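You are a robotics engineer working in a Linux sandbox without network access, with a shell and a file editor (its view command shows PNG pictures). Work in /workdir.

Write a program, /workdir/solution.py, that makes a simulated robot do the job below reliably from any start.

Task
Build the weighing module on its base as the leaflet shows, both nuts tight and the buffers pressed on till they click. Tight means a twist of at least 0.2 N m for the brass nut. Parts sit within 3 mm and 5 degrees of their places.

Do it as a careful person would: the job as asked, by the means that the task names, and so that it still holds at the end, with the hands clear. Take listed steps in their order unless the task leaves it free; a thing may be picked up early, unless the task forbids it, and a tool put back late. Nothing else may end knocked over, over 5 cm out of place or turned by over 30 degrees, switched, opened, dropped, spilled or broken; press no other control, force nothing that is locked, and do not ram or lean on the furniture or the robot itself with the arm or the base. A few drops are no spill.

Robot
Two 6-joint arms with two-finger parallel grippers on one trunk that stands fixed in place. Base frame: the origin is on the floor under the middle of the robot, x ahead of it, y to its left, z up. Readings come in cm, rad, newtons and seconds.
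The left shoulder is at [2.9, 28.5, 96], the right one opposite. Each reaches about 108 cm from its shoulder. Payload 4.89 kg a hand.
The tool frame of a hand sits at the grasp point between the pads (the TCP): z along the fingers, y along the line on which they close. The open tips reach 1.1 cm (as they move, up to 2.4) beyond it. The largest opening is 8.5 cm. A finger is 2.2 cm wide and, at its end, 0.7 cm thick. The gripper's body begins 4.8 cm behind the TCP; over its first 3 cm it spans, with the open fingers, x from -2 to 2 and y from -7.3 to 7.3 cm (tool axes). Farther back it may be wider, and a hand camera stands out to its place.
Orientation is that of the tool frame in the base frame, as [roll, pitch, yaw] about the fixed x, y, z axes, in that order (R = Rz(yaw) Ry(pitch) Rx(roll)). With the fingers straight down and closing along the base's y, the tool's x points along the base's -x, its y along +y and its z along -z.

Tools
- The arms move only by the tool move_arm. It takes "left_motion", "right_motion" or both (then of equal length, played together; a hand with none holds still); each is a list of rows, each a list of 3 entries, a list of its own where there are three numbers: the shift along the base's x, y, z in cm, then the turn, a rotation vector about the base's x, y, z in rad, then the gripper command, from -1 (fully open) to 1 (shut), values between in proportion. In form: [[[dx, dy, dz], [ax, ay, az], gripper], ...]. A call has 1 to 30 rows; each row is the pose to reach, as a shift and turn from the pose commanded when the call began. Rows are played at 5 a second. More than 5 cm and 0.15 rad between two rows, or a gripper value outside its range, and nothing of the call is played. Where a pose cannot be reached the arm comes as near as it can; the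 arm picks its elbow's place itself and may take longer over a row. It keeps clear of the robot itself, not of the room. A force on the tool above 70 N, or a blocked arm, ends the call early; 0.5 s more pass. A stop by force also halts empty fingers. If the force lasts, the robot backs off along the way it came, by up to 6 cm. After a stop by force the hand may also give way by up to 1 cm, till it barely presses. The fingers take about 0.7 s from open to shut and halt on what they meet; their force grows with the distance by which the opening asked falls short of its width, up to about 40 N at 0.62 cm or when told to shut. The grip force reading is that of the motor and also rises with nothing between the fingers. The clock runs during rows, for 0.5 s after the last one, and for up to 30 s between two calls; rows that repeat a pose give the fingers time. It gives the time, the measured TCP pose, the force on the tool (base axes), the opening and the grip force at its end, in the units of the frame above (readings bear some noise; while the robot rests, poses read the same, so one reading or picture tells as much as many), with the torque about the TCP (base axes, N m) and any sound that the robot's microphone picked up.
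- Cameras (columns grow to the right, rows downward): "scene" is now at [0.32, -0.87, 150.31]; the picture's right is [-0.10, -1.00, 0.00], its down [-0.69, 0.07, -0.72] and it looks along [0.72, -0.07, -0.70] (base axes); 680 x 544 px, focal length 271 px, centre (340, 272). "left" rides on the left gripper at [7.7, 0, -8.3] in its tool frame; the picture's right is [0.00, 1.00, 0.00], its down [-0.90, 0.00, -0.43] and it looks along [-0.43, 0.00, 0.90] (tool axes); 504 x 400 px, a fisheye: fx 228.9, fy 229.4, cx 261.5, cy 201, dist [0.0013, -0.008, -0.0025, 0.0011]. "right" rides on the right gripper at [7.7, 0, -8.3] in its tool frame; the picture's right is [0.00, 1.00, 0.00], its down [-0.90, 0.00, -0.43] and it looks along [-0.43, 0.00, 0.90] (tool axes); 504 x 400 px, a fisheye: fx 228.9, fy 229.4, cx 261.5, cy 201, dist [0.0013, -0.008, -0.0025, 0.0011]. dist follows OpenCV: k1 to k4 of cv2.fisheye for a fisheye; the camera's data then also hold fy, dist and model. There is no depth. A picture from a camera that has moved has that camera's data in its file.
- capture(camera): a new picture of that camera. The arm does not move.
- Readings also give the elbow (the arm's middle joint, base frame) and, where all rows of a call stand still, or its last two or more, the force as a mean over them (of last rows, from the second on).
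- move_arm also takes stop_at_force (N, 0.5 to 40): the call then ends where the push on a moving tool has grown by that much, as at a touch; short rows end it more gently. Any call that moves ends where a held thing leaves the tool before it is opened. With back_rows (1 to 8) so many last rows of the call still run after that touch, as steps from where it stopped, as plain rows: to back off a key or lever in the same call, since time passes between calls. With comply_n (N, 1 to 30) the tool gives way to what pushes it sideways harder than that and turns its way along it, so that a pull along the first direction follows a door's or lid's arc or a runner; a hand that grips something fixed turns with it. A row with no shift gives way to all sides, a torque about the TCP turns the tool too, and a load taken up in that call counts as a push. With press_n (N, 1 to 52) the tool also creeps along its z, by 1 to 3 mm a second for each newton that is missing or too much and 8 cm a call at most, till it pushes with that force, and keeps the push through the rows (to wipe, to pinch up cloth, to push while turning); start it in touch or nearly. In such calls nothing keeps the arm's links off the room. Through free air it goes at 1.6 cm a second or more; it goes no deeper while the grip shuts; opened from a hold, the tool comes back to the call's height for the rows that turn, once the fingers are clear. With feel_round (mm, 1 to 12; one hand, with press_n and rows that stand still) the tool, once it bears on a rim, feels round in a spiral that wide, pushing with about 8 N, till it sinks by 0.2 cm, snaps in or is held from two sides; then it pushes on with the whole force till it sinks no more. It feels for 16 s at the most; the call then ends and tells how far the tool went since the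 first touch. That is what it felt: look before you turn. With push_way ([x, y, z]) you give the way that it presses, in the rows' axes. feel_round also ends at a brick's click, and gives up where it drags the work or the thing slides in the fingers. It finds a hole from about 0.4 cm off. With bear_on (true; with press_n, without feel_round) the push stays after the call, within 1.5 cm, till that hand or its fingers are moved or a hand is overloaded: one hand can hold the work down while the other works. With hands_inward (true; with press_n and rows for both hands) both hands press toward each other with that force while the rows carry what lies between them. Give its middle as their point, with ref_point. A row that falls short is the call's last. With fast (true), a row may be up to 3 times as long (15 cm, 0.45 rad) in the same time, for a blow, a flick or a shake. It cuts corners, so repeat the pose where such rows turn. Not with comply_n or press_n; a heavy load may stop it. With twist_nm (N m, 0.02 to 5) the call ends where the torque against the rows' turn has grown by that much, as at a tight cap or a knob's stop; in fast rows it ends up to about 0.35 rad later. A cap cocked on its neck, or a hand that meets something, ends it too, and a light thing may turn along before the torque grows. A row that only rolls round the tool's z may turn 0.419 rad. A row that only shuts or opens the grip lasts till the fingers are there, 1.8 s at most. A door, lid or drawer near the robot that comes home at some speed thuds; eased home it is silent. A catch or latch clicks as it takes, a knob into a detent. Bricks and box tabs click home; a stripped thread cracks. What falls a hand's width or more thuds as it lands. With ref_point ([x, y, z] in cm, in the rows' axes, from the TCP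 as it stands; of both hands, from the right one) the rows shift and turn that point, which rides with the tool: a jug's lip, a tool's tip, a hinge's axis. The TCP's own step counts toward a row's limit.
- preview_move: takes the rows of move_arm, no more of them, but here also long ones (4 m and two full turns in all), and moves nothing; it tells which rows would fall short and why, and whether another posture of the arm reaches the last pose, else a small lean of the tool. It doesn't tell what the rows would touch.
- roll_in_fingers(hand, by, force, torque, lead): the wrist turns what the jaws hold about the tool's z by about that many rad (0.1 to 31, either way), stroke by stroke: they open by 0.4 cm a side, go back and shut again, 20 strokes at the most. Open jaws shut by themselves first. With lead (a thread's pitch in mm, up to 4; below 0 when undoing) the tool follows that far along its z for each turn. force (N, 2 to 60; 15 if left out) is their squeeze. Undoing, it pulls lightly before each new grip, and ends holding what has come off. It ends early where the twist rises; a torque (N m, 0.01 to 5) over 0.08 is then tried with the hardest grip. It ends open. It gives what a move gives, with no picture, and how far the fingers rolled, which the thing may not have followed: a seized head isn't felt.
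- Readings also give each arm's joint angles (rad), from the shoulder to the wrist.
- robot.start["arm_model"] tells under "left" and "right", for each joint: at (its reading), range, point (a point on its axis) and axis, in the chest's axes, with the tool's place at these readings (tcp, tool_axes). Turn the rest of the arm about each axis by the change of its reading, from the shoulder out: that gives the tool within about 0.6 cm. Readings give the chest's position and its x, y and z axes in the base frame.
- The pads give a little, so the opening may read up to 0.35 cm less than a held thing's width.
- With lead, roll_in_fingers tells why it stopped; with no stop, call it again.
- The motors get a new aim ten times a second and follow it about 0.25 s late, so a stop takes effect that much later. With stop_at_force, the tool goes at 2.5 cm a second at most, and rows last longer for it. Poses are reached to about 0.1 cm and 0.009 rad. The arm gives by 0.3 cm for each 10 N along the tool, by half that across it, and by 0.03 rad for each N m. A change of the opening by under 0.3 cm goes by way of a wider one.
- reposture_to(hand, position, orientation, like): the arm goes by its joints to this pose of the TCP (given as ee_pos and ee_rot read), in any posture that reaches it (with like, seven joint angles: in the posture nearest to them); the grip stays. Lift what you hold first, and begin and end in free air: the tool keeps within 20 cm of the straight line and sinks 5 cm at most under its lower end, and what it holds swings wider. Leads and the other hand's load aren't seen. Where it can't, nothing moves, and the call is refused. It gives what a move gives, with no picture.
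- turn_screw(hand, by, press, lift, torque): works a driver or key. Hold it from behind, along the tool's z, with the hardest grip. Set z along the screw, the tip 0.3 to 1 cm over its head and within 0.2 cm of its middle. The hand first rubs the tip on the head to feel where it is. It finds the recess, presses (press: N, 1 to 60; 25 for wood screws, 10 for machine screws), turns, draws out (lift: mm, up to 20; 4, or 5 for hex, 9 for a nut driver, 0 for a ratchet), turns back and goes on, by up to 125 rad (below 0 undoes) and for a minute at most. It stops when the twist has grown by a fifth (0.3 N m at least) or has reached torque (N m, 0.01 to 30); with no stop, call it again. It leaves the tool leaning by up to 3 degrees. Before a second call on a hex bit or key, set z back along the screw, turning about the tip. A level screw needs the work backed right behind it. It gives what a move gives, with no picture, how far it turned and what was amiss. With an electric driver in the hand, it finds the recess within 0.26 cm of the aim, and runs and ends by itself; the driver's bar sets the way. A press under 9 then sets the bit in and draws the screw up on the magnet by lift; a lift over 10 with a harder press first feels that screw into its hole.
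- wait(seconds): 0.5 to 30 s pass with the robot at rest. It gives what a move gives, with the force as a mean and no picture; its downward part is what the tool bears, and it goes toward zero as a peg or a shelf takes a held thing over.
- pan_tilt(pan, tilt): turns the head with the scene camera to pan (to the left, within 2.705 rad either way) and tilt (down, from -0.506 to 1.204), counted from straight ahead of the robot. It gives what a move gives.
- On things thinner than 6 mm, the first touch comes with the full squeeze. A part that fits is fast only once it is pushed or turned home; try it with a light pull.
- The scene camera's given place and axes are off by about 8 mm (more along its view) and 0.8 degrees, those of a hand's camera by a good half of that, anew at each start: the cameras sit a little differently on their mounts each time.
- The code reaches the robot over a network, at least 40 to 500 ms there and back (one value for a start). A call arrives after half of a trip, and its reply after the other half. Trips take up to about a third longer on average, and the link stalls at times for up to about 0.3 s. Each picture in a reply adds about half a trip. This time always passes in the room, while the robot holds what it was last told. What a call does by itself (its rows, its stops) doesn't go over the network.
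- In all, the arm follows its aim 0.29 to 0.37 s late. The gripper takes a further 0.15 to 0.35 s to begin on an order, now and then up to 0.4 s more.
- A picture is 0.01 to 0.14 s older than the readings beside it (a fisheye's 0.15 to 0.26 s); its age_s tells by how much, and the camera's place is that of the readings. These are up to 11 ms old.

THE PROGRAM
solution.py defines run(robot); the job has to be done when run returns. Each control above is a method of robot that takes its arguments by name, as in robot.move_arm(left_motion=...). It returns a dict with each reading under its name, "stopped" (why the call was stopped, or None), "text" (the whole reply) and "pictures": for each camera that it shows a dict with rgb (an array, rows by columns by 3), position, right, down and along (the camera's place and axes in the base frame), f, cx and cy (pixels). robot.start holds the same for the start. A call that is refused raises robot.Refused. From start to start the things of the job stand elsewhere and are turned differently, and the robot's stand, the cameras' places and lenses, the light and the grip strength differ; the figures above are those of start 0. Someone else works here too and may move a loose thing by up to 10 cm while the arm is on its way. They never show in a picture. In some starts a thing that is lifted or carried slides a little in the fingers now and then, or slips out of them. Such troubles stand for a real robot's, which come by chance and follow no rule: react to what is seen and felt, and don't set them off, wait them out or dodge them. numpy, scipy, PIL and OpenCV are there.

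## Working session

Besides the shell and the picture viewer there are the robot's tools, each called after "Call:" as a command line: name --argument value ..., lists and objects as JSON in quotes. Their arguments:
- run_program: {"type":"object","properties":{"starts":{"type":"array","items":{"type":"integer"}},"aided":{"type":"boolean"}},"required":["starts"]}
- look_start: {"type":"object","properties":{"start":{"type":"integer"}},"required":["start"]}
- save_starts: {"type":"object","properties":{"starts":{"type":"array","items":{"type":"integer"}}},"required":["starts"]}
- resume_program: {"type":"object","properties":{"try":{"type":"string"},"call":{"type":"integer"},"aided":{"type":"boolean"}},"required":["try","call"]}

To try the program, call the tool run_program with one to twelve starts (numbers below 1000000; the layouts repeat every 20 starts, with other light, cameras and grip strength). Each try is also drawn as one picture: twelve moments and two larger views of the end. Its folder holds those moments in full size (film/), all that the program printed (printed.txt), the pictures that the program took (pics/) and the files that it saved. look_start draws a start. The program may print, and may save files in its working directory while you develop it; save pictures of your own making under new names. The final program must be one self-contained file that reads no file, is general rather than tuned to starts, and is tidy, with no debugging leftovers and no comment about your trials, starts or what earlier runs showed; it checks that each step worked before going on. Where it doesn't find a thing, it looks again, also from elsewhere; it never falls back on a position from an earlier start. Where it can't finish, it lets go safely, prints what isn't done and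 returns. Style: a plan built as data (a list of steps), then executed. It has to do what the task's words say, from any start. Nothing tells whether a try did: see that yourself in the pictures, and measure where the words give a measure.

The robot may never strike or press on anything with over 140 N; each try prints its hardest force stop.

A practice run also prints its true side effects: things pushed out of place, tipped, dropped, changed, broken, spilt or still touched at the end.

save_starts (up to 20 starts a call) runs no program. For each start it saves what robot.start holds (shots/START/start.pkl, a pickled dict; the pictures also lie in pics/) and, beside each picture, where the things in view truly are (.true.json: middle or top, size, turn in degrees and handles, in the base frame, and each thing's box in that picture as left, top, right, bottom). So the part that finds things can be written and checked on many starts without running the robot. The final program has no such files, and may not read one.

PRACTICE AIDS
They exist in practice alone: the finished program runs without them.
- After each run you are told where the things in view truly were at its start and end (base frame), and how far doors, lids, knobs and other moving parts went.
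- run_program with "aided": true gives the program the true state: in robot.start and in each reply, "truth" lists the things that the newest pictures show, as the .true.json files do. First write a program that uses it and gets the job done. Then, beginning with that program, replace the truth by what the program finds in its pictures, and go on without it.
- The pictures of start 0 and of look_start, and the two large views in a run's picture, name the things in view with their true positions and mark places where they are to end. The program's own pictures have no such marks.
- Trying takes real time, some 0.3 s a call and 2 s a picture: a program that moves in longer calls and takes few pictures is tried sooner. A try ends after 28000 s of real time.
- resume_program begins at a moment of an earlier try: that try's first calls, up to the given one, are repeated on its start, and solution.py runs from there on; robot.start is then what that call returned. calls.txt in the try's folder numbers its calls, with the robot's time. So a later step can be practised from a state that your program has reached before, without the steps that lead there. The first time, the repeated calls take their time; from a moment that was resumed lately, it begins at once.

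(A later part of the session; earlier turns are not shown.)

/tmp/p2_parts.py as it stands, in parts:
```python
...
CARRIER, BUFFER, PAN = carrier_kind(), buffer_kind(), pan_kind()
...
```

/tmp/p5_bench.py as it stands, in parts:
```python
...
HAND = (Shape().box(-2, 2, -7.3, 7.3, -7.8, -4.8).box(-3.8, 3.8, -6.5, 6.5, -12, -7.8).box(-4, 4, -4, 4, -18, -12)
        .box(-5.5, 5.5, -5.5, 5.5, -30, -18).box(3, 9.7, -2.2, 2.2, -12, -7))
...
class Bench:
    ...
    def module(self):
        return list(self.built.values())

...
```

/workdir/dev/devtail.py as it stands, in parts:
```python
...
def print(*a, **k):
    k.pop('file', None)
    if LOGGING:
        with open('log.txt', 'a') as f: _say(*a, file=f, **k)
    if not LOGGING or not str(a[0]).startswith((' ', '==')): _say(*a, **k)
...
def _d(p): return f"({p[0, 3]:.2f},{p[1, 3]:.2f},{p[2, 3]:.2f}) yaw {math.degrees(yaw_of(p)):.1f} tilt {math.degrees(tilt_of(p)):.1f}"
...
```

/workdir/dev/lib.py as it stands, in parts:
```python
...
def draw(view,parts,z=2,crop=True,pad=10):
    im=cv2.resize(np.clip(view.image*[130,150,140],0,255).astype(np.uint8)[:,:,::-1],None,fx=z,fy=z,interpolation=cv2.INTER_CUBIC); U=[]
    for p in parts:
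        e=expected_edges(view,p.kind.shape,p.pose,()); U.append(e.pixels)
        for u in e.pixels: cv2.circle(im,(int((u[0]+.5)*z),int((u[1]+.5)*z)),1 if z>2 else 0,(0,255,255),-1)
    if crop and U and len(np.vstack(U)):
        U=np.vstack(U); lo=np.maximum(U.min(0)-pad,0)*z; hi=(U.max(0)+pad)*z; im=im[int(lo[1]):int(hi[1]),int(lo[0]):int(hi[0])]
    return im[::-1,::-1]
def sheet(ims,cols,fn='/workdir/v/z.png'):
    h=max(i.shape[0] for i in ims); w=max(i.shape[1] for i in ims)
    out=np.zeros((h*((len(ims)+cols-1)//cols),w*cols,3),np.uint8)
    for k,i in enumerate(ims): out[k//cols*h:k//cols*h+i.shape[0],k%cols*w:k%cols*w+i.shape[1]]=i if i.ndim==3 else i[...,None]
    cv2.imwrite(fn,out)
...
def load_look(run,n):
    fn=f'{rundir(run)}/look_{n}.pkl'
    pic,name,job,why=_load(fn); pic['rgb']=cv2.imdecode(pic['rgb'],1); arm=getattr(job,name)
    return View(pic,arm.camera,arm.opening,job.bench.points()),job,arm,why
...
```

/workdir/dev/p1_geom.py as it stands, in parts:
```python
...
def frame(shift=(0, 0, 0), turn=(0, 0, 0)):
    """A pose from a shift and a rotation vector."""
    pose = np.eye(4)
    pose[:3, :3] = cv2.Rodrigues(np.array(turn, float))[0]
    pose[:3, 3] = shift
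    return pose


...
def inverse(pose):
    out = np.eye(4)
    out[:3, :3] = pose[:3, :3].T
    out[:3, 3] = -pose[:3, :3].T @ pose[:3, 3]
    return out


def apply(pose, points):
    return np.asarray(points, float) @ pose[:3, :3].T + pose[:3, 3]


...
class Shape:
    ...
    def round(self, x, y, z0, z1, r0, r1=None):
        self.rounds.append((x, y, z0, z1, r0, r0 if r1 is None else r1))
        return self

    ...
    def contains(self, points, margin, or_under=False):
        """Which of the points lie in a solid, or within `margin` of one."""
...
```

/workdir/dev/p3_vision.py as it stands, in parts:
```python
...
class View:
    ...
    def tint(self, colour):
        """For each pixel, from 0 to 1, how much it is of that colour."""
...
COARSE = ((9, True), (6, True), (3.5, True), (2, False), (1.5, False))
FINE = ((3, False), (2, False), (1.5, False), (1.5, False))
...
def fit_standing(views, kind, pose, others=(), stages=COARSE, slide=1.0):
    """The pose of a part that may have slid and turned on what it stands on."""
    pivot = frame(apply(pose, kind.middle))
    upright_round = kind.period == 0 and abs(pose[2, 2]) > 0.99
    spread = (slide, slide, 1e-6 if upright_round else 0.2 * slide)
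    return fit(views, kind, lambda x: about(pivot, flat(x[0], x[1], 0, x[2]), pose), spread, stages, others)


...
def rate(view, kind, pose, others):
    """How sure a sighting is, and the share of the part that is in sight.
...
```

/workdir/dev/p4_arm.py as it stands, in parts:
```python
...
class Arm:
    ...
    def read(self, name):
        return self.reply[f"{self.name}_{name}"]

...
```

Call:
run_program --starts '[50,51,53,54,68,69,72,60,61,62,63,57]'

```text
start 50: the program ran to its end; ended at 1300 s after 457 calls; force stops 0; side effects: none; picture: runs/026_start50/film.png
truly, at the start (base frame, cm): spacer block middle [96.1, -0.1, 74.5], turned 179.0 degrees; load cell middle [72.2, 2.1, 76.5], turned -101.0 degrees; spacer block middle [85.7, 23.7, 74.5], turned -154.0 degrees; pan carrier middle [91.0, 12.0, 74.9], turned 34.0 degrees; weighing pan middle [85.9, -40.9, 75.0], turned -69.0 degrees; brass nut middle [81.1, -27.8, 74.8], turned -157.0 degrees; brass nut middle [97.5, -34.0, 74.8], turned 153.0 degrees; pan buffer middle [66.1, -22.1, 75.5], turned -51.0 degrees; pan buffer middle [66.4, -6.1, 75.5], turned 50.0 degrees; pan buffer middle [76.3, -26.0, 75.5], turned -144.0 degrees; pan buffer middle [75.2, -18.2, 75.5], turned -121.0 degrees
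truly, at the end (base frame, cm): spacer block middle [85.2, -13.1, 79.1], turned -90.0 degrees; load cell middle [85.2, -9.0, 78.9], turned -90.0 degrees; spacer block middle [85.2, -4.9, 75.9], turned -90.0 degrees; pan carrier middle [85.2, -14.2, 80.5], turned 90.0 degrees; weighing pan middle [85.3, -14.3, 83.7], turned 90.0 degrees; brass nut middle [85.1, -3.8, 79.4], turned -44.0 degrees; pan buffer middle [80.7, -9.2, 82.1], turned -32.0 degrees; pan buffer middle [89.7, -9.3, 82.1], turned 50.0 degrees; pan buffer middle [80.7, -19.2, 82.1], turned -121.0 degrees; white plug middle [70.1, -65.1, 74.7], turned -90.0 degrees; yellow plug middle [66.2, -70.1, 74.7], turned -90.0 degrees; green plug middle [77.9, -65.1, 74.7], turned -90.0 degrees; red plug middle [74.0, -70.1, 74.7], turned -90.0 degrees
!! Trouble in travel at call 89: the hand was stopped on its way: stopped in row 12 (right hand): the held thing left the tool; the commanded pose is now the measured one
load cell: the hand was stopped on its way: stopped in row 12 (right hand): the held thing left the tool; the commanded pose is now the measured one
!! Trouble in travel at call 178: the hand was stopped on its way: stopped in row 8 (right hand): the held thing left the tool; the commanded pose is now the measured one
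upper spacer: the hand was stopped on its way: stopped in row 8 (right hand): the held thing left the tool; the commanded pose is now the measured one
!! Trouble in travel at call 269: the hand was stopped on its way: stopped in row 12 (right hand): the held thing left the tool; the commanded pose is now the measured one
carrier: the hand was stopped on its way: stopped in row 12 (right hand): the held thing left the tool; the commanded pose is now the measured one
The module is built.
calls 457 pictures 126 cpu 99 real 2021

start 51: the program ran to its end; ended at 935 s after 311 calls; force stops 0; side effects: none; picture: runs/026_start51/film.png
truly, at the start (base frame, cm): spacer block middle [77.5, 19.6, 74.5], turned 10.0 degrees; load cell middle [67.3, -8.8, 76.5], turned 58.0 degrees; spacer block middle [98.4, -6.2, 74.5], turned 166.0 degrees; pan carrier middle [81.5, 5.9, 74.9], turned 51.0 degrees; weighing pan middle [92.5, -43.4, 75.0], turned -123.0 degrees; brass nut middle [95.7, -18.6, 74.8], turned 84.0 degrees; brass nut middle [72.2, -19.9, 74.8], turned 70.0 degrees; pan buffer middle [68.8, -41.2, 75.5], turned -92.0 degrees; pan buffer middle [76.3, -50.8, 75.5], turned 42.0 degrees; pan buffer middle [79.8, -36.9, 75.5], turned -4.0 degrees; pan buffer middle [77.8, -42.3, 75.5], turned 96.0 degrees
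truly, at the end (base frame, cm): spacer block middle [85.2, -10.0, 75.9], turned 90.0 degrees; load cell middle [85.1, -14.0, 78.9], turned -90.0 degrees; spacer block middle [85.1, -18.1, 79.1], turned -90.0 degrees; pan carrier middle [85.0, -19.2, 80.5], turned 89.0 degrees; weighing pan middle [84.9, -19.3, 83.7], turned -91.0 degrees; brass nut middle [85.0, -19.2, 81.4], turned 174.0 degrees; brass nut middle [85.1, -8.8, 79.4], turned -178.0 degrees; pan buffer middle [80.6, -14.2, 82.1], turned 12.0 degrees; pan buffer middle [89.4, -24.3, 82.1], turned 76.0 degrees; white plug middle [70.1, -70.1, 74.7], turned -90.0 degrees; yellow plug middle [66.2, -75.1, 74.7], turned -90.0 degrees; green plug middle [77.9, -70.1, 74.7], turned -90.0 degrees; red plug middle [74.0, -75.1, 74.7], turned -90.0 degrees
The module is built.
calls 311 pictures 85 cpu 40 real 1406

start 53: the program ran to its end; ended at 2461 s after 851 calls; force stops 0; side effects: none; picture: runs/026_start53/film.png
truly, at the start (base frame, cm): spacer block middle [69.7, -10.0, 74.5], turned 156.0 degrees; load cell middle [76.6, 7.7, 76.5], turned -81.0 degrees; spacer block middle [73.8, -18.0, 74.5], turned -41.0 degrees; pan carrier middle [95.3, -0.4, 74.9], turned 118.0 degrees; weighing pan middle [82.4, -57.4, 75.0], turned 50.0 degrees; brass nut middle [75.2, -30.1, 74.8], turned 2.0 degrees; brass nut middle [88.4, -42.4, 74.8], turned -117.0 degrees; pan buffer middle [102.7, -23.7, 75.5], turned -40.0 degrees; pan buffer middle [82.9, -38.0, 75.5], turned -94.0 degrees; pan buffer middle [79.7, -26.6, 75.5], turned 98.0 degrees; pan buffer middle [77.5, -45.4, 75.5], turned -115.0 degrees; module base middle [90.2, -21.0, 76.7], turned -90.0 degrees
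truly, at the end (base frame, cm): spacer block middle [90.2, -14.8, 75.9], turned -90.0 degrees; load cell middle [90.2, -19.0, 78.9], turned -90.0 degrees; spacer block middle [90.2, -23.1, 79.1], turned 90.0 degrees; pan carrier middle [90.1, -24.2, 80.5], turned -90.0 degrees; weighing pan middle [82.4, -57.4, 75.0], turned 50.0 degrees; brass nut middle [90.1, -24.2, 81.4], turned 140.0 degrees; brass nut middle [90.2, -13.8, 79.4], turned 12.0 degrees; pan buffer middle [102.7, -23.7, 75.5], turned -40.0 degrees; pan buffer middle [85.6, -29.2, 82.1], turned -95.0 degrees; pan buffer middle [94.6, -29.3, 82.1], turned 99.0 degrees; pan buffer middle [94.6, -19.3, 82.1], turned 172.0 degrees; module base middle [90.2, -21.0, 76.7], turned -90.0 degrees; leaflet middle [116.7, -17.3, 87.3], turned -88.0 degrees
!! Trouble in travel at call 130: the hand was stopped on its way: stopped in row 14 (right hand): the held thing left the tool; the commanded pose is now the measured one
upper spacer: the hand was stopped on its way: stopped in row 14 (right hand): the held thing left the tool; the commanded pose is now the measured one
!! Trouble in travel at call 191: the hand was stopped on its way: stopped in row 11 (right hand): the held thing left the tool; the commanded pose is now the measured one
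carrier: the hand was stopped on its way: stopped in row 11 (right hand): the held thing left the tool; the commanded pose is now the measured one
!! Trouble in travel at call 235: the hand was stopped on its way: stopped in row 8 (right hand): the held thing left the tool; the commanded pose is now the measured one
upper nut: the hand was stopped on its way: stopped in row 8 (right hand): the held thing left the tool; the commanded pose is now the measured one
!! Trouble in fetch at call 541: the pan buffer could not be fetched
buffer 4: the pan buffer could not be fetched
!! Trouble in fetch at call 759: the pan buffer could not be fetched
buffer 4: the pan buffer could not be fetched
Traceback (most recent call last):
  File "solution.py", line 885, in move
    arrived = self.play(poses + poses[-1:] * 2, **options)
  File "solution.py", line 870, in play
    self.reply = self.robot.move_arm(**{f"{self.name}_motion": rows}, **options)
                 ~~~~~~~~~~~~~~~~~~~^^^^^^^^^^^^^^^^^^^^^^^^^^^^^^^^^^^^^^^^^^^^
  File "solution.py", line 2154, in g
    if s.n > 850: raise RuntimeError('call budget')
                  ^^^^^^^^^^^^^^^^^^^^^^^^^^^^^^^^^
RuntimeError: call budget

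During handling of the above exception, another exception occurred:

Traceback (most recent call last):
  File "solution.py", line 885, in move
    arrived = self.play(poses + poses[-1:] * 2, **options)
  File "solution.py", line 870, in play
    self.reply = self.robot.move_arm(**{f"{self.name}_motion": rows}, **options)
                 ~~~~~~~~~~~~~~~~~~~^^^^^^^^^^^^^^^^^^^^^^^^^^^^^^^^^^^^^^^^^^^^
  File "solution.py", line 2154, in g
    if s.n > 850: raise RuntimeError('call budget')
                  ^^^^^^^^^^^^^^^^^^^^^^^^^^^^^^^^^
RuntimeError: call budget

calls 851 pictures 281 cpu 260 real 3576

start 54: the program ran to its end; ended at 901 s after 297 calls; force stops 0; side effects: none; picture: runs/026_start54/film.png
truly, at the start (base frame, cm): spacer block middle [75.3, 8.0, 74.5], turned 88.0 degrees; load cell middle [70.2, -7.1, 76.5], turned -106.0 degrees; spacer block middle [69.4, 13.8, 74.5], turned -127.0 degrees; pan carrier middle [87.2, 10.5, 74.9], turned 168.0 degrees; weighing pan middle [96.7, -39.6, 75.0], turned 124.0 degrees; brass nut middle [66.3, -21.5, 74.8], turned 56.0 degrees; brass nut middle [77.1, -36.8, 74.8], turned 55.0 degrees; pan buffer middle [75.3, 3.1, 75.5], turned -84.0 degrees; pan buffer middle [78.1, -30.4, 75.5], turned 122.0 degrees; pan buffer middle [95.4, -27.6, 75.5], turned 121.0 degrees; pan buffer middle [72.2, -54.4, 75.5], turned 95.0 degrees; white plug middle [70.1, -65.1, 74.7], turned -90.0 degrees; green plug middle [77.9, -65.1, 74.7], turned -90.0 degrees; yellow plug middle [66.2, -70.1, 74.7], turned -90.0 degrees; red plug middle [74.0, -70.1, 74.7], turned -90.0 degrees; blue plug middle [81.8, -70.1, 74.7], turned -90.0 degrees
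truly, at the end (base frame, cm): spacer block middle [85.2, -5.0, 75.9], turned 90.0 degrees; load cell middle [85.1, -9.1, 78.9], turned -90.0 degrees; spacer block middle [85.0, -13.2, 79.1], turned -91.0 degrees; pan carrier middle [85.1, -14.2, 80.5], turned -90.0 degrees; weighing pan middle [85.1, -14.2, 83.7], turned -90.0 degrees; brass nut middle [85.1, -14.3, 81.4], turned 177.0 degrees; brass nut middle [85.1, -3.8, 79.4], turned 162.0 degrees; pan buffer middle [80.5, -19.2, 82.1], turned -104.0 degrees; pan buffer middle [89.5, -19.3, 82.1], turned 121.0 degrees; pan buffer middle [80.6, -9.2, 82.1], turned -4.0 degrees; white plug middle [70.1, -65.1, 74.7], turned -90.0 degrees; yellow plug middle [66.2, -70.1, 74.7], turned -90.0 degrees; green plug middle [77.9, -65.1, 74.7], turned -90.0 degrees; red plug middle [74.0, -70.1, 74.7], turned -90.0 degrees
The module is built.
calls 297 pictures 81 cpu 42 real 1498

start 68: the program ran to its end; ended at 1367 s after 450 calls; force stops 0; side effects: none; picture: runs/026_start68/film.png
truly, at the start (base frame, cm): spacer block middle [68.5, 9.2, 74.5], turned -163.0 degrees; load cell middle [69.0, -19.1, 76.5], turned -23.0 degrees; spacer block middle [73.8, -6.4, 74.5], turned 124.0 degrees; pan carrier middle [85.4, 9.7, 74.9], turned 161.0 degrees; weighing pan middle [90.5, -38.9, 75.0], turned -153.0 degrees; brass nut middle [74.5, -46.7, 74.8], turned -155.0 degrees; brass nut middle [65.5, -37.8, 74.8], turned 44.0 degrees; pan buffer middle [93.7, -0.9, 75.5], turned 170.0 degrees; pan buffer middle [86.3, -54.6, 75.5], turned 116.0 degrees; pan buffer middle [99.3, -13.9, 75.5], turned 174.0 degrees; pan buffer middle [70.5, -30.4, 75.5], turned 52.0 degrees; white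 plug middle [70.1, -70.1, 74.7], turned -90.0 degrees; yellow plug middle [66.2, -75.1, 74.7], turned -90.0 degrees
truly, at the end (base frame, cm): spacer block middle [85.2, -10.0, 75.9], turned -90.0 degrees; load cell middle [85.1, -14.0, 78.9], turned -90.0 degrees; spacer block middle [85.1, -18.1, 79.1], turned -90.0 degrees; pan carrier middle [85.2, -19.1, 80.5], turned -90.0 degrees; weighing pan middle [85.2, -19.1, 83.7], turned -90.0 degrees; brass nut middle [85.1, -8.8, 79.4], turned 157.0 degrees; pan buffer middle [89.6, -14.1, 82.1], turned 97.0 degrees; pan buffer middle [80.6, -14.1, 82.1], turned 46.0 degrees; pan buffer middle [80.7, -24.1, 82.1], turned 53.0 degrees; white plug middle [70.1, -70.1, 74.7], turned -90.0 degrees; yellow plug middle [66.2, -75.1, 74.7], turned -90.0 degrees; green plug middle [77.9, -70.1, 74.7], turned -90.0 degrees; red plug middle [74.0, -75.1, 74.7], turned -90.0 degrees
!! Trouble in travel at call 200: the hand was stopped on its way: stopped in row 17 (right hand): the held thing left the tool; the commanded pose is now the measured one
buffer 1: the hand was stopped on its way: stopped in row 17 (right hand): the held thing left the tool; the commanded pose is now the measured one
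!! Trouble in travel at call 401: the hand was stopped on its way: stopped in row 15 (right hand): the held thing left the tool; the commanded pose is now the measured one
pan: the hand was stopped on its way: stopped in row 15 (right hand): the held thing left the tool; the commanded pose is now the measured one
The module is built.
calls 450 pictures 129 cpu 97 real 2082

start 69: the program ran to its end; ended at 1046 s after 345 calls; force stops 0; side effects: none; picture: runs/026_start69/film.png
truly, at the start (base frame, cm): spacer block middle [72.4, -21.9, 74.5], turned 171.0 degrees; load cell middle [75.2, 12.1, 76.5], turned -106.0 degrees; spacer block middle [91.3, 20.1, 74.5], turned -44.0 degrees; pan carrier middle [90.7, 9.6, 74.9], turned -90.0 degrees; weighing pan middle [87.3, -32.6, 75.0], turned 178.0 degrees; brass nut middle [67.1, -38.0, 74.8], turned 84.0 degrees; brass nut middle [74.0, -9.9, 74.8], turned 81.0 degrees; pan buffer middle [82.4, -43.7, 75.5], turned -27.0 degrees; pan buffer middle [65.8, -27.5, 75.5], turned 142.0 degrees; pan buffer middle [72.5, -3.5, 75.5], turned -157.0 degrees; pan buffer middle [88.6, -45.3, 75.5], turned -83.0 degrees; white plug middle [70.1, -65.1, 74.7], turned -90.0 degrees; green plug middle [77.9, -65.1, 74.7], turned -90.0 degrees; yellow plug middle [66.2, -70.1, 74.7], turned -90.0 degrees; red plug middle [74.0, -70.1, 74.7], turned -90.0 degrees; blue plug middle [81.8, -70.1, 74.7], turned -90.0 degrees
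truly, at the end (base frame, cm): spacer block middle [85.1, -4.9, 75.9], turned -91.0 degrees; load cell middle [85.1, -9.1, 78.9], turned -91.0 degrees; spacer block middle [85.0, -13.3, 79.1], turned 89.0 degrees; pan carrier middle [85.0, -14.3, 80.5], turned 90.0 degrees; weighing pan middle [85.1, -14.3, 83.7], turned -90.0 degrees; brass nut middle [85.2, -3.9, 79.4], turned 176.0 degrees; pan buffer middle [80.5, -9.2, 82.1], turned -157.0 degrees; pan buffer middle [80.5, -19.2, 82.1], turned -67.0 degrees; white plug middle [70.1, -65.1, 74.7], turned -90.0 degrees; yellow plug middle [66.2, -70.1, 74.7], turned -90.0 degrees; green plug middle [77.9, -65.1, 74.7], turned -90.0 degrees; red plug middle [74.0, -70.1, 74.7], turned -90.0 degrees
The module is built.
calls 345 pictures 95 cpu 46 real 1612

start 72: the program ran to its end; ended at 1320 s after 424 calls; force stops 0; side effects: none; picture: runs/026_start72/film.png
truly, at the start (base frame, cm): spacer block middle [75.9, -9.8, 74.5], turned 97.0 degrees; load cell middle [74.3, 18.1, 76.5], turned 142.0 degrees; spacer block middle [84.4, 11.4, 74.5], turned 2.0 degrees; pan carrier middle [98.1, 17.9, 74.9], turned 134.0 degrees; weighing pan middle [82.5, -45.4, 75.0], turned -44.0 degrees; brass nut middle [73.3, -29.4, 74.8], turned -118.0 degrees; brass nut middle [75.0, -20.8, 74.8], turned 103.0 degrees; pan buffer middle [89.7, -24.9, 75.5], turned -120.0 degrees; pan buffer middle [80.6, -18.2, 75.5], turned -31.0 degrees; pan buffer middle [80.2, -30.5, 75.5], turned -137.0 degrees; pan buffer middle [104.7, -26.0, 75.5], turned 56.0 degrees
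truly, at the end (base frame, cm): spacer block middle [90.1, -4.9, 75.9], turned -89.0 degrees; load cell middle [90.1, -9.0, 78.9], turned -90.0 degrees; spacer block middle [90.2, -13.1, 79.1], turned 90.0 degrees; pan carrier middle [90.1, -14.2, 80.5], turned -90.0 degrees; weighing pan middle [90.1, -14.2, 83.7], turned -90.0 degrees; brass nut middle [90.0, -3.8, 79.4], turned 84.0 degrees; pan buffer middle [94.6, -9.2, 82.1], turned -155.0 degrees; pan buffer middle [85.6, -19.2, 82.1], turned -31.0 degrees; pan buffer middle [94.6, -19.2, 82.1], turned 133.0 degrees; pan buffer middle [85.6, -9.2, 82.1], turned 92.0 degrees; white plug middle [75.1, -65.1, 74.7], turned -90.0 degrees; yellow plug middle [71.2, -70.1, 74.7], turned -90.0 degrees; red plug middle [79.0, -70.1, 74.7], turned -90.0 degrees
!! Trouble in line_up at call 100: the brass nut has slid in the fingers
lower nut: the brass nut has slid in the fingers
!! Trouble in travel at call 262: the hand was stopped on its way: stopped in row 11 (right hand): the held thing left the tool; the commanded pose is now the measured one
upper nut: the hand was stopped on its way: stopped in row 11 (right hand): the held thing left the tool; the commanded pose is now the measured one
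The module is built.
calls 424 pictures 107 cpu 55 real 2131

start 60: the program ran to its end; ended at 999 s after 341 calls; force stops 0; side effects: none; picture: runs/026_start60/film.png
truly, at the start (base frame, cm): spacer block middle [85.7, 14.9, 74.5], turned 116.0 degrees; load cell middle [74.1, 14.0, 76.5], turned -130.0 degrees; spacer block middle [73.4, -0.4, 74.5], turned -56.0 degrees; pan carrier middle [99.1, 19.9, 74.9], turned 83.0 degrees; weighing pan middle [80.3, -41.2, 75.0], turned -178.0 degrees; brass nut middle [74.5, -30.4, 74.8], turned -87.0 degrees; brass nut middle [69.9, -18.9, 74.8], turned -58.0 degrees; pan buffer middle [94.8, 5.8, 75.5], turned 69.0 degrees; pan buffer middle [75.8, -7.6, 75.5], turned -76.0 degrees; pan buffer middle [67.9, -10.2, 75.5], turned -147.0 degrees; pan buffer middle [65.1, -32.4, 75.5], turned 86.0 degrees; white plug middle [70.1, -65.1, 74.7], turned -90.0 degrees; green plug middle [77.9, -65.1, 74.7], turned -90.0 degrees; yellow plug middle [66.2, -70.1, 74.7], turned -90.0 degrees; red plug middle [74.0, -70.1, 74.7], turned -90.0 degrees; module base middle [85.2, -11.0, 76.7], turned -90.0 degrees
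truly, at the end (base frame, cm): spacer block middle [85.0, -13.1, 79.1], turned 90.0 degrees; load cell middle [85.1, -9.0, 78.9], turned -90.0 degrees; spacer block middle [85.2, -5.0, 75.9], turned 90.0 degrees; pan carrier middle [85.0, -14.2, 80.5], turned 89.0 degrees; weighing pan middle [85.1, -14.2, 83.7], turned -91.0 degrees; brass nut middle [85.2, -3.8, 79.4], turned 55.0 degrees; pan buffer middle [80.6, -9.2, 82.1], turned -4.0 degrees; pan buffer middle [80.5, -19.2, 82.1], turned -96.0 degrees; pan buffer middle [89.4, -19.3, 82.1], turned -167.0 degrees; white plug middle [70.1, -65.1, 74.7], turned -90.0 degrees; yellow plug middle [66.2, -70.1, 74.7], turned -90.0 degrees; green plug middle [77.9, -65.1, 74.7], turned -90.0 degrees; red plug middle [74.0, -70.1, 74.7], turned -90.0 degrees
The module is built.
calls 341 pictures 90 cpu 42 real 1497

start 61: the program ran to its end; ended at 997 s after 341 calls; force stops 0; side effects: none; picture: runs/026_start61/film.png
truly, at the start (base frame, cm): spacer block middle [95.3, -20.9, 74.5], turned 96.0 degrees; load cell middle [69.7, 12.6, 76.5], turned 124.0 degrees; spacer block middle [71.0, -14.3, 74.5], turned -115.0 degrees; pan carrier middle [87.5, 16.0, 74.9], turned 10.0 degrees; weighing pan middle [88.2, -32.5, 75.0], turned -87.0 degrees; brass nut middle [67.5, -2.8, 74.8], turned -97.0 degrees; brass nut middle [98.7, -34.4, 74.8], turned -67.0 degrees; pan buffer middle [65.2, -40.4, 75.5], turned 164.0 degrees; pan buffer middle [78.1, -24.5, 75.5], turned 97.0 degrees; pan buffer middle [86.6, -47.4, 75.5], turned -54.0 degrees; pan buffer middle [68.6, -34.7, 75.5], turned 43.0 degrees; module base middle [85.2, -11.0, 76.7], turned -90.0 degrees; white plug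 middle [70.1, -65.0, 74.7], turned -90.0 degrees
truly, at the end (base frame, cm): spacer block middle [85.1, -13.1, 79.1], turned 90.0 degrees; load cell middle [85.1, -9.0, 78.9], turned -90.0 degrees; spacer block middle [85.2, -5.0, 75.9], turned -90.0 degrees; pan carrier middle [85.1, -14.2, 80.5], turned 90.0 degrees; weighing pan middle [85.2, -14.2, 83.7], turned 90.0 degrees; brass nut middle [85.2, -3.8, 79.4], turned 2.0 degrees; brass nut middle [85.1, -14.2, 81.4], turned 67.0 degrees; pan buffer middle [80.6, -9.3, 82.1], turned 80.0 degrees; white plug middle [70.1, -65.0, 74.7], turned -90.0 degrees; yellow plug middle [66.2, -70.0, 74.7], turned -90.0 degrees; green plug middle [77.9, -65.0, 74.7], turned -90.0 degrees; red plug middle [74.0, -70.0, 74.7], turned -90.0 degrees
The module is built.
calls 341 pictures 89 cpu 44 real 1570

start 62: the program ran to its end; ended at 1221 s after 353 calls; force stops 0; side effects: none; picture: runs/026_start62/film.png
truly, at the start (base frame, cm): spacer block middle [71.2, -8.7, 74.5], turned -132.0 degrees; load cell middle [68.8, 10.7, 76.5], turned -86.0 degrees; spacer block middle [65.4, -1.3, 74.5], turned 11.0 degrees; pan carrier middle [88.1, 12.6, 74.9], turned -26.0 degrees; weighing pan middle [91.5, -35.7, 75.0], turned 18.0 degrees; brass nut middle [96.6, -14.0, 74.8], turned 143.0 degrees; brass nut middle [82.2, -50.2, 74.8], turned -138.0 degrees; pan buffer middle [79.0, -38.8, 75.5], turned -77.0 degrees; pan buffer middle [71.5, -20.6, 75.5], turned -108.0 degrees; pan buffer middle [67.7, -30.8, 75.5], turned -79.0 degrees; pan buffer middle [72.4, -25.7, 75.5], turned -32.0 degrees; white plug middle [70.1, -65.0, 74.7], turned -90.0 degrees; module base middle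 [85.2, -11.0, 76.7], turned -90.0 degrees; yellow plug middle [66.2, -70.0, 74.7], turned -90.0 degrees; green plug middle [77.9, -65.0, 74.7], turned -90.0 degrees
truly, at the end (base frame, cm): spacer block middle [85.2, -5.0, 75.9], turned -90.0 degrees; load cell middle [85.2, -9.0, 78.9], turned -90.0 degrees; spacer block middle [85.1, -13.1, 79.1], turned 90.0 degrees; pan carrier middle [85.3, -14.2, 80.5], turned 90.0 degrees; weighing pan middle [85.3, -14.2, 83.7], turned 91.0 degrees; brass nut middle [85.2, -14.2, 81.4], turned -23.0 degrees; brass nut middle [85.2, -3.8, 79.4], turned -4.0 degrees; pan buffer middle [89.7, -9.2, 82.1], turned -54.0 degrees; pan buffer middle [80.8, -19.2, 82.1], turned -77.0 degrees; pan buffer middle [80.7, -9.2, 82.1], turned -9.0 degrees; white plug middle [70.1, -65.0, 74.7], turned -90.0 degrees; yellow plug middle [66.2, -70.0, 74.7], turned -90.0 degrees; green plug middle [77.9, -65.0, 74.7], turned -90.0 degrees; red plug middle [74.0, -70.0, 74.7], turned -90.0 degrees
!! Trouble in travel at call 73: the hand was stopped on its way: stopped in row 1 (right hand): the held thing left the tool; the commanded pose is now the measured one
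load cell: the hand was stopped on its way: stopped in row 1 (right hand): the held thing left the tool; the commanded pose is now the measured one
The module is built.
calls 353 pictures 97 cpu 67 real 1817

start 63: the program ran to its end; ended at 995 s after 352 calls; force stops 0; side effects: none; picture: runs/026_start63/film.png
truly, at the start (base frame, cm): spacer block middle [92.4, 13.4, 74.5], turned 103.0 degrees; load cell middle [69.7, 11.7, 76.5], turned 120.0 degrees; spacer block middle [68.6, -1.2, 74.5], turned -139.0 degrees; pan carrier middle [82.8, 4.0, 74.9], turned 98.0 degrees; weighing pan middle [82.8, -43.6, 75.0], turned 167.0 degrees; brass nut middle [96.2, -18.2, 74.8], turned 13.0 degrees; brass nut middle [67.9, -19.1, 74.8], turned 50.0 degrees; pan buffer middle [99.6, -10.1, 75.5], turned -158.0 degrees; pan buffer middle [74.4, -9.4, 75.5], turned -61.0 degrees; pan buffer middle [94.9, -42.7, 75.5], turned 149.0 degrees; pan buffer middle [68.4, -40.9, 75.5], turned -12.0 degrees; module base middle [85.2, -16.0, 76.7], turned -90.0 degrees
truly, at the end (base frame, cm): spacer block middle [85.2, -18.1, 79.1], turned -90.0 degrees; load cell middle [85.2, -13.9, 78.9], turned -90.0 degrees; spacer block middle [85.2, -9.9, 75.9], turned -90.0 degrees; pan carrier middle [85.3, -19.2, 80.5], turned 90.0 degrees; weighing pan middle [85.3, -19.3, 83.7], turned -90.0 degrees; brass nut middle [85.2, -8.8, 79.4], turned 164.0 degrees; pan buffer middle [80.8, -14.2, 82.1], turned 38.0 degrees; pan buffer middle [89.8, -14.2, 82.1], turned -60.0 degrees; pan buffer middle [80.8, -24.2, 82.1], turned 7.0 degrees; white plug middle [70.1, -70.0, 74.7], turned -90.0 degrees; yellow plug middle [66.2, -75.0, 74.7],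 turned -90.0 degrees; green plug middle [77.9, -70.0, 74.7], turned -90.0 degrees; red plug middle [74.0, -75.0, 74.7], turned -90.0 degrees
The module is built.
calls 352 pictures 93 cpu 45 real 1588

start 57: the program ran to its end; ended at 958 s after 320 calls; force stops 0; side effects: none; picture: runs/026_start57/film.png
truly, at the start (base frame, cm): spacer block middle [96.1, -10.2, 74.5], turned -65.0 degrees; load cell middle [68.7, 13.8, 76.5], turned 27.0 degrees; spacer block middle [81.8, 15.5, 74.5], turned 86.0 degrees; pan carrier middle [94.8, 15.2, 74.9], turned 64.0 degrees; weighing pan middle [77.6, -29.7, 75.0], turned 177.0 degrees; brass nut middle [73.6, -1.8, 74.8], turned 33.0 degrees; brass nut middle [75.9, -42.0, 74.8], turned 118.0 degrees; pan buffer middle [65.1, -5.9, 75.5], turned 143.0 degrees; pan buffer middle [71.5, -11.2, 75.5], turned -72.0 degrees; pan buffer middle [76.2, -54.4, 75.5], turned 51.0 degrees; pan buffer middle [91.3, -31.6, 75.5], turned 31.0 degrees; white plug middle [70.1, -65.1, 74.7], turned -90.0 degrees; green plug middle [77.9, -65.1, 74.7], turned -90.0 degrees; yellow plug middle [66.2, -70.1, 74.7], turned -90.0 degrees; red plug middle [74.0, -70.1, 74.7], turned -90.0 degrees; blue plug middle [81.8, -70.1, 74.7], turned -90.0 degrees
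truly, at the end (base frame, cm): spacer block middle [85.2, -13.2, 79.1], turned 91.0 degrees; load cell middle [85.2, -9.1, 78.9], turned -90.0 degrees; spacer block middle [85.2, -4.9, 75.9], turned 90.0 degrees; pan carrier middle [85.2, -14.3, 80.5], turned 91.0 degrees; weighing pan middle [85.3, -14.2, 83.7], turned -90.0 degrees; brass nut middle [85.2, -14.3, 81.4], turned 128.0 degrees; brass nut middle [85.2, -3.8, 79.4], turned -110.0 degrees; pan buffer middle [80.7, -19.3, 82.1], turned 126.0 degrees; pan buffer middle [89.7, -19.2, 82.1], turned -90.0 degrees; pan buffer middle [80.6, -9.3, 82.1], turned 50.0 degrees; white plug middle [70.1, -65.1, 74.7], turned -90.0 degrees; yellow plug middle [66.2, -70.1, 74.7], turned -90.0 degrees; green plug middle [77.9, -65.1, 74.7], turned -90.0 degrees; red plug middle [74.0, -70.1, 74.7], turned -90.0 degrees
The module is built.
calls 320 pictures 88 cpu 44 real 1588
```

```bash
cd /workdir/dev; grep -n "== buffer 4" /workdir/runs/026_start53/log.txt; awk '/== buffer 4/{f=1} f' /workdir/runs/026_start53/log.txt | grep -v "look\|TEXT" | cut -c1-200 | head -60
```

```text
514:== buffer 4 (checkpoint 337)
780:== buffer 4 (checkpoint 541)
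1061:== buffer 4 (checkpoint 759)
== buffer 4 (checkpoint 337)
  choose right MOVE pan buffer (103.04,-23.93,74.01) yaw 0.0 tilt 0.0 cost 2.01 lean 0.42 w 1.78 open 3.6
  [338] t=1095.2 move_arm r n=23  p=[101.53, -26.03, 81.75] r=[3.14, -0.422, 0.944] F=[0.65, -0.08, -0.35] M=[-0.02, -0.01, -0.01] w=2.97 g=0.1  
  [339] t=1096.9 move_arm r n=2  p=[101.52, -26.03, 81.76] r=[3.14, -0.422, 0.944] F=[-0.12, 0.16, -0.08] M=[0.02, 0.01, 0.01] w=3.55 g=0.0  
  sight True (102.73,-23.79,74.01) yaw 0.0 tilt 0.0
  [341] t=1099.0 move_arm r n=3  p=[101.24, -25.86, 81.75] r=[3.14, -0.422, 0.944] F=[0.26, -0.12, -0.01] M=[-0.03, 0.01, 0.01] w=3.55 g=0.0  
  [342] t=1103.1 move_arm r n=16 {'stop_at_force': 8} p=[102.4, -24.15, 77.12] r=[3.14, -0.422, 0.944] F=[0.19, -0.24, -0.05] M=[-0.05, 0.01, -0.01] w=3.55 g=0.0  
  sight False (102.73,-23.79,74.01) yaw 0.0 tilt 0.0
  [344] t=1105.8 move_arm r n=6  p=[101.21, -25.89, 81.69] r=[3.14, -0.422, 0.944] F=[-0.17, -0.14, 0.41] M=[0.0, -0.02, 0.03] w=3.55 g=0.0  
  pick False 3.55
  [345] t=1111.5 move_arm r n=24  p=[93.53, -25.69, 91.41] r=[3.14, 0.003, -3.098] F=[0.0, -0.13, -0.09] M=[0.01, -0.05, 0.02] w=3.55 g=0.1  
  [346] t=1113.6 move_arm r n=2  p=[93.53, -25.69, 91.4] r=[3.14, 0.003, -3.098] F=[0.11, -0.04, -0.08] M=[0.0, 0.02, 0.01] w=8.53 g=0.1  
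  [348] t=1117.7 move_arm r n=15  p=[92.98, -22.58, 91.09] r=[-3.14, 0.302, 1.791] F=[-0.21, -0.03, 0.09] M=[0.02, -0.02, -0.01] w=8.53 g=0.1  
  [350] t=1122.2 move_arm r n=16  p=[97.14, -23.97, 90.37] r=[-3.14, 0.448, -3.094] F=[-0.12, -0.25, 0.11] M=[-0.04, 0.0, -0.02] w=8.53 g=0.0  
  [352] t=1126.5 move_arm r n=16  p=[96.05, -28.06, 91.12] r=[3.14, 0.302, -1.693] F=[-0.38, 0.15, 0.03] M=[0.02, 0.02, -0.02] w=8.53 g=0.1  
  [354] t=1130.5 move_arm r n=14  p=[91.37, -26.01, 91.44] r=[3.14, 0.1, -0.395] F=[0.0, -0.42, -0.22] M=[0.01, 0.0, -0.03] w=8.53 g=0.1  
  study pan buffer [102.7 -23.8] True centre [102.79 -23.81  75.56] (102.79,-23.81,74.01) yaw 0.0 tilt 0.0 up [0. 0. 1.] s0.84 stands TRUTH 
  choose right MOVE pan buffer (102.79,-23.81,74.01) yaw 0.0 tilt 0.0 cost 2.05 lean 0.42 w 1.78 open 3.6
  [356] t=1141.0 move_arm r n=11  p=[100.75, -22.29, 81.66] r=[3.14, -0.419, -0.623] F=[0.59, 0.3, -0.31] M=[0.02, -0.01, -0.04] w=8.53 g=0.1  
  [357] t=1143.1 move_arm r n=2  p=[100.75, -22.29, 81.66] r=[3.14, -0.419, -0.623] F=[0.11, -0.07, 0.0] M=[0.0, 0.04, 0.0] w=3.66 g=0.2  
  sight True (102.73,-23.71,74.01) yaw 0.0 tilt 0.0
  [359] t=1145.2 move_arm r n=3  p=[100.66, -22.28, 81.78] r=[3.14, -0.419, -0.623] F=[0.03, -0.03, -0.31] M=[0.02, 0.0, 0.01] w=3.66 g=0.0  
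  [360] t=1148.7 move_arm r n=16 {'stop_at_force': 8} p=[101.87, -23.11, 78.2] r=[3.138, -0.414, -0.625] F=[0.5, -0.8, 2.1] M=[0.07, 0.09, 0.05] w=3.66 g=0.1 stopped in row 14 (right hand): the force 
  [361] t=1150.5 move_arm r n=5  p=[100.69, -22.13, 81.71] r=[-3.14, -0.424, -0.633] F=[-0.41, 0.12, 0.27] M=[-0.01, 0.01, 0.01] w=3.66 g=0.0  
  pick False 3.66
  [362] t=1156.4 move_arm r n=25  p=[93.52, -25.56, 91.35] r=[-3.135, -0.005, -3.093] F=[-0.21, 0.13, 0.04] M=[0.0, -0.01, 0.03] w=3.66 g=0.2  
  [363] t=1158.3 move_arm r n=2  p=[93.52, -25.56, 91.34] r=[-3.135, -0.005, -3.093] F=[-0.02, 0.02, 0.0] M=[-0.01, 0.0, 0.01] w=8.52 g=0.0  
  [365] t=1162.7 move_arm r n=15  p=[93.0, -22.52, 91.03] r=[-3.141, 0.298, 1.792] F=[-0.1, -0.35, 0.13] M=[0.02, 0.04, -0.01] w=8.52 g=0.1  
  [367] t=1167.0 move_arm r n=16  p=[97.07, -24.0, 90.45] r=[3.138, 0.448, -3.098] F=[0.14, -0.06, 0.07] M=[0.03, 0.01, -0.01] w=8.52 g=0.1  
  [369] t=1171.4 move_arm r n=16  p=[96.06, -27.95, 91.08] r=[3.14, 0.304, -1.691] F=[-0.18, 0.2, 0.52] M=[0.0, 0.0, 0.02] w=8.52 g=0.1  
  [371] t=1175.4 move_arm r n=14  p=[91.39, -25.95, 91.55] r=[-3.14, 0.096, -0.391] F=[0.03, -0.19, -0.02] M=[-0.03, 0.0, 0.0] w=8.52 g=0.1  
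  study pan buffer [102.7 -23.7] True centre [102.8  -23.81  75.56] (102.80,-23.81,74.01) yaw 0.0 tilt 0.0 up [-0.  0.  1.] s0.84 stands TRUTH 
  choose right MOVE pan buffer (102.80,-23.81,74.01) yaw 0.0 tilt 0.0 cost 2.71 lean 0.42 w 1.78 open 3.6
  [373] t=1185.8 move_arm r n=22  p=[96.83, -25.92, 91.48] r=[2.941, 0.098, -3.135] F=[0.7, 0.0, -0.4] M=[0.0, 0.01, -0.01] w=8.52 g=0.1  
  [374] t=1191.1 move_arm r n=22  p=[101.32, -25.86, 81.68] r=[3.14, -0.421, 0.942] F=[0.11, -0.23, -0.3] M=[0.01, -0.01, 0.01] w=8.52 g=0.0  
  [375] t=1193.3 move_arm r n=2  p=[101.31, -25.85, 81.69] r=[3.14, -0.421, 0.942] F=[-0.06, -0.01, 0.16] M=[0.01, 0.01, -0.01] w=3.6 g=0.0  
  sight True (102.73,-23.78,74.01) yaw 0.0 tilt 0.0
  [377] t=1195.5 move_arm r n=3  p=[101.23, -25.82, 81.68] r=[3.14, -0.421, 0.942] F=[0.06, -0.02, 0.01] M=[-0.01, 0.0, -0.04] w=3.6 g=0.1  
  [378] t=1199.4 move_arm r n=15 {'stop_at_force': 8} p=[102.43, -24.24, 77.18] r=[3.14, -0.421, 0.942] F=[0.24, -0.11, -0.06] M=[-0.03, 0.01, 0.0] w=3.6 g=0.0  
  sight False (102.73,-23.78,74.01) yaw 0.0 tilt 0.0
  [380] t=1202.2 move_arm r n=6  p=[101.14, -25.88, 81.76] r=[3.14, -0.421, 0.942] F=[0.13, 0.12, 0.09] M=[0.01, -0.02, -0.02] w=3.6 g=0.1  
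  pick False 3.6
  [381] t=1207.9 move_arm r n=24  p=[93.54, -25.66, 91.39] r=[-3.14, 0.003, -3.088] F=[0.0, -0.21, -0.13] M=[0.01, -0.01, -0.03] w=3.6 g=0.1  
  [382] t=1209.8 move_arm r n=2  p=[93.54, -25.65, 91.38] r=[-3.14, 0.003, -3.088] F=[0.19, 0.13, -0.11] M=[0.0, -0.01, 0.0] w=8.54 g=0.1  
  [384] t=1213.9 move_arm r n=15  p=[92.93, -22.56, 91.04] r=[-3.138, 0.3, 1.791] F=[-0.32, 0.01, -0.03] M=[0.02, -0.01, 0.01] w=8.54 g=0.1  
  [386] t=1218.2 move_arm r n=16  p=[97.16, -24.04, 90.45] r=[-3.14, 0.454, -3.095] F=[0.0, -0.1, 0.14] M=[-0.03, 0.0, 0.03] w=8.54 g=0.0  
  [388] t=1222.7 move_arm r n=16  p=[96.0, -28.03, 91.08] r=[3.141, 0.298, -1.691] F=[-0.21, -0.15, 0.13] M=[0.0, 0.01, 0.01] w=8.54 g=0.1  
  [390] t=1226.7 move_arm r n=14  p=[91.4, -26.07, 91.4] r=[3.138, 0.105, -0.394] F=[-0.29, -0.11, -0.14] M=[0.01, -0.02, -0.01] w=8.54 g=0.1  
  study pan buffer [102.7 -23.8] True centre [102.81 -23.79  75.56] (102.81,-23.79,74.01) yaw 0.0 tilt 0.0 up [0. 0. 1.] s0.85 stands TRUTH 
  choose right MOVE pan buffer (102.81,-23.79,74.01) yaw 0.0 tilt 0.0 cost 2.75 lean 0.42 w 1.78 open 3.6
  [392] t=1235.3 move_arm r n=11  p=[100.74, -22.3, 81.72] r=[3.14, -0.424, -0.628] F=[0.52, -0.24, -0.17] M=[-0.05, 0.03, -0.01] w=8.54 g=0.1  
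  [393] t=1237.3 move_arm r n=2  p=[100.74, -22.31, 81.72] r=[3.14, -0.424, -0.628] F=[0.07, 0.05, 0.05] M=[0.0, 0.02, 0.0] w=3.55 g=0.0  
  sight True (102.73,-23.72,74.01) yaw 0.0 tilt 0.0
  [395] t=1239.5 move_arm r n=3  p=[100.65, -22.22, 81.73] r=[3.14, -0.424, -0.628] F=[-0.05, 0.07, -0.21] M=[-0.01, -0.01, -0.01] w=3.55 g=0.0  
  [396] t=1242.8 move_arm r n=16 {'stop_at_force': 8} p=[101.86, -23.13, 78.18] r=[-3.136, -0.415, -0.632] F=[1.2, 0.1, 1.1] M=[0.03, 0.04, 0.04] w=3.55 g=0.0 stopped in row 13 (right hand): the force
  [397] t=1244.7 move_arm r n=5  p=[100.76, -22.16, 81.71] r=[3.14, -0.421, -0.627] F=[-0.17, -0.04, 0.15] M=[-0.01, -0.01, 0.01] w=3.55 g=0.0  
  pick False 3.55
  [398] t=1250.5 move_arm r n=25  p=[93.56, -25.64, 91.51] r=[-3.142, 0.0, -3.089] F=[0.11, 0.15, -0.04] M=[0.01, 0.01, 0.0] w=3.55 g=0.0  
  [399] t=1252.6 move_arm r n=2  p=[93.56, -25.63, 91.51] r=[-3.14, 0.0, -3.089] F=[-0.23, -0.05, 0.31] M=[0.0, 0.02, -0.02] w=8.47 g=0.1  
  [401] t=1256.8 move_arm r n=15  p=[92.94, -22.53, 91.13] r=[3.14, 0.295, 1.793] F=[0.05, -0.09, -0.11] M=[-0.03, -0.03, 0.02] w=8.47 g=0.2  
```

```bash
cd /workdir/dev; cat > t47.py <<'E'
exec(open("lib.py").read())
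ims=[]
for n in (340,343):
    v,job,arm,why=load_look('26_53',n); b=job.bench
    part=[p for p in b.loose if p.kind is BUFFER][0]; others=b.module+[p for p in b.loose if p is not part]
    for st in (FINE,COARSE):
        pose=fit_standing([v],BUFFER,part.pose,others,st); print(n,_d(pose),rate(v,BUFFER,pose,others))
    ims.append(draw(v,[part]+b.module[-3:],1,False)); ims.append(np.uint8(v.tint('black')*255)[::-1,::-1])
sheet(ims,2)
job=load_look('26_53',358)[1]; b=job.bench
tool=frame((101.87,-23.11,78.2),Rotation.from_euler('xyz',[3.138,-0.414,-0.625]).as_rotvec())
for n,p in b.built.items():
    q=apply(inverse(tool)@p.pose,p.kind.surface); 
    m=next((m for m in np.arange(0,5,.1) if HAND.contains(q,m).any()),None)
    if m is not None: print(n,round(m,1),q[HAND.contains(q,m)][0].round(1))
E
python t47.py; grep -A1 "\[360\]\|\[396\]" /workdir/runs/026_start53/log.txt | grep TEXT | cut -c1-400; awk '/== buffer 4/{f=1} f' /workdir/runs/026_start53/log.txt | grep "stop_at_force': 8" | cut -c1-140 | head -30
```

```text
340 (103.08,-23.83,74.01) yaw 0.0 tilt 0.0 (0.47955568642268614, np.float64(1.0))
340 (102.73,-23.79,74.01) yaw 0.0 tilt 0.0 (0.7858654986850614, np.float64(1.0))
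343 (102.72,-23.83,74.01) yaw 0.0 tilt 0.0 (0.4741563479373298, np.float64(1.0))
343 (102.83,-23.48,74.01) yaw -0.0 tilt 0.0 (0.4161943909479837, np.float64(1.0))
load cell 2.7 [-6.4  7.7 -6.4]
upper spacer 3.3 [-6.9  5.9 -4.6]
carrier 1.6 [-1.5  8.6 -3.3]
upper nut 1.6 [-5.3  8.  -6.7]
buffer 1 1.1 [-0.4  8.4 -4.3]
buffer 3 1.0 [-4.8  1.3 -7. ]
     TEXT stopped in row 14 (right hand): the force on the tool changed by as much as was asked; the commanded pose now lies on the row's line, as far along as the tool got
     TEXT stopped in row 13 (right hand): the force on the tool changed by as much as was asked; the commanded pose now lies on the row's line, as far along as the tool got
  [342] t=1103.1 move_arm r n=16 {'stop_at_force': 8} p=[102.4, -24.15, 77.12] r=[3.14, -0.422, 0.944] F=[0.19, -0.24, -0.05] M=[-0.05, 0.01
  [360] t=1148.7 move_arm r n=16 {'stop_at_force': 8} p=[101.87, -23.11, 78.2] r=[3.138, -0.414, -0.625] F=[0.5, -0.8, 2.1] M=[0.07, 0.09, 0
  [378] t=1199.4 move_arm r n=15 {'stop_at_force': 8} p=[102.43, -24.24, 77.18] r=[3.14, -0.421, 0.942] F=[0.24, -0.11, -0.06] M=[-0.03, 0.0
  [396] t=1242.8 move_arm r n=16 {'stop_at_force': 8} p=[101.86, -23.13, 78.18] r=[-3.136, -0.415, -0.632] F=[1.2, 0.1, 1.1] M=[0.03, 0.04, 
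  [414] t=1293.8 move_arm r n=15 {'stop_at_force': 8} p=[102.35, -24.15, 77.06] r=[3.14, -0.421, 0.941] F=[-0.01, 0.03, 0.11] M=[0.03, 0.0, 
  [432] t=1338.9 move_arm r n=16 {'stop_at_force': 8} p=[102.0, -23.16, 78.19] r=[3.14, -0.412, -0.633] F=[-0.5, -0.4, 0.8] M=[0.05, 0.06, 0
  [450] t=1391.6 move_arm r n=16 {'stop_at_force': 8} p=[102.44, -24.22, 77.14] r=[-3.136, -0.415, 0.946] F=[0.12, -0.21, -0.11] M=[0.01, 0.
  [468] t=1437.6 move_arm r n=15 {'stop_at_force': 8} p=[101.89, -23.23, 78.19] r=[3.138, -0.414, -0.628] F=[0.1, -0.2, 1.3] M=[0.09, 0.11, 
  [486] t=1490.3 move_arm r n=16 {'stop_at_force': 8} p=[102.47, -24.21, 77.11] r=[-3.14, -0.424, 0.939] F=[-0.04, 0.3, -0.01] M=[0.01, 0.0,
  [504] t=1533.0 move_arm r n=16 {'stop_at_force': 8} p=[101.92, -23.19, 78.19] r=[3.141, -0.414, -0.635] F=[0.6, -0.3, 2.0] M=[0.1, 0.11, 0
  [522] t=1585.0 move_arm r n=16 {'stop_at_force': 8} p=[102.43, -24.22, 77.16] r=[3.135, -0.419, 0.946] F=[-0.08, 0.04, 0.01] M=[-0.03, -0.
  [540] t=1627.8 move_arm r n=15 {'stop_at_force': 8} p=[101.9, -23.16, 78.23] r=[-3.141, -0.417, -0.63] F=[0.3, -1.0, 0.5] M=[0.07, 0.06, 0
  [558] t=1680.3 move_arm r n=16 {'stop_at_force': 8} p=[102.39, -24.28, 77.13] r=[-3.141, -0.421, 0.94] F=[0.23, -0.06, -0.13] M=[0.03, -0.
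  [576] t=1724.2 move_arm r n=15 {'stop_at_force': 8} p=[101.86, -23.18, 78.22] r=[-3.14, -0.416, -0.632] F=[0.1, 0.2, 0.9] M=[0.07, 0.08, 0
  [594] t=1776.5 move_arm r n=15 {'stop_at_force': 8} p=[102.48, -24.23, 77.23] r=[3.138, -0.421, 0.942] F=[-0.01, -0.02, 0.05] M=[-0.01, -0
  [612] t=1820.5 move_arm r n=15 {'stop_at_force': 8} p=[102.01, -23.17, 78.2] r=[3.138, -0.414, -0.625] F=[-0.3, -0.6, 0.3] M=[0.06, 0.04, 
  [630] t=1871.7 move_arm r n=16 {'stop_at_force': 8} p=[102.44, -24.23, 77.17] r=[3.138, -0.422, 0.948] F=[0.39, -0.51, -0.15] M=[-0.01, -0
  [648] t=1915.1 move_arm r n=16 {'stop_at_force': 8} p=[101.89, -23.11, 78.18] r=[3.142, -0.412, -0.632] F=[1.0, -0.8, 1.0] M=[0.06, 0.12, 
  [666] t=1966.0 move_arm r n=16 {'stop_at_force': 8} p=[102.39, -24.25, 77.23] r=[-3.14, -0.422, 0.94] F=[0.15, -0.23, 0.05] M=[0.0, 0.0, 0
  [684] t=2009.2 move_arm r n=16 {'stop_at_force': 8} p=[101.96, -23.2, 78.18] r=[-3.141, -0.412, -0.63] F=[0.9, 0.0, 0.8] M=[0.07, 0.1, -0.
  [702] t=2061.3 move_arm r n=15 {'stop_at_force': 8} p=[102.33, -24.26, 77.19] r=[3.141, -0.421, 0.944] F=[0.11, 0.05, 0.02] M=[-0.03, -0.0
  [720] t=2104.7 move_arm r n=16 {'stop_at_force': 8} p=[101.95, -23.15, 78.23] r=[-3.138, -0.417, -0.626] F=[-0.5, -0.2, 1.4] M=[0.07, 0.05
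  [738] t=2155.3 move_arm r n=15 {'stop_at_force': 8} p=[102.47, -24.24, 77.14] r=[-3.134, -0.419, 0.939] F=[-0.18, -0.03, -0.04] M=[0.0, -0
  [757] t=2208.5 move_arm r n=16 {'stop_at_force': 8} p=[102.44, -24.28, 77.14] r=[3.14, -0.419, 0.941] F=[-0.09, 0.0, -0.07] M=[0.0, 0.0, 0
  [775] t=2252.1 move_arm r n=16 {'stop_at_force': 8} p=[101.88, -23.1, 78.22] r=[-3.137, -0.416, -0.63] F=[1.6, 0.1, 1.7] M=[0.07, 0.14, -0
  [792] t=2295.8 move_arm r n=16 {'stop_at_force': 8} p=[101.96, -23.15, 78.22] r=[-3.141, -0.417, -0.632] F=[-0.9, -0.9, 0.9] M=[0.11, 0.05
  [810] t=2348.8 move_arm r n=16 {'stop_at_force': 8} p=[102.39, -24.23, 77.06] r=[3.138, -0.419, 0.943] F=[0.17, 0.1, -0.09] M=[-0.03, -0.0
  [828] t=2395.3 move_arm r n=16 {'stop_at_force': 8} p=[102.17, -23.29, 78.06] r=[-3.14, -0.414, -0.627] F=[-1.1, 0.4, -0.1] M=[0.02, -0.02
  [846] t=2449.6 move_arm r n=16 {'stop_at_force': 8} p=[102.44, -24.18, 77.04] r=[3.138, -0.42, 0.942] F=[0.17, 0.31, 0.2] M=[-0.03, -0.01,
```

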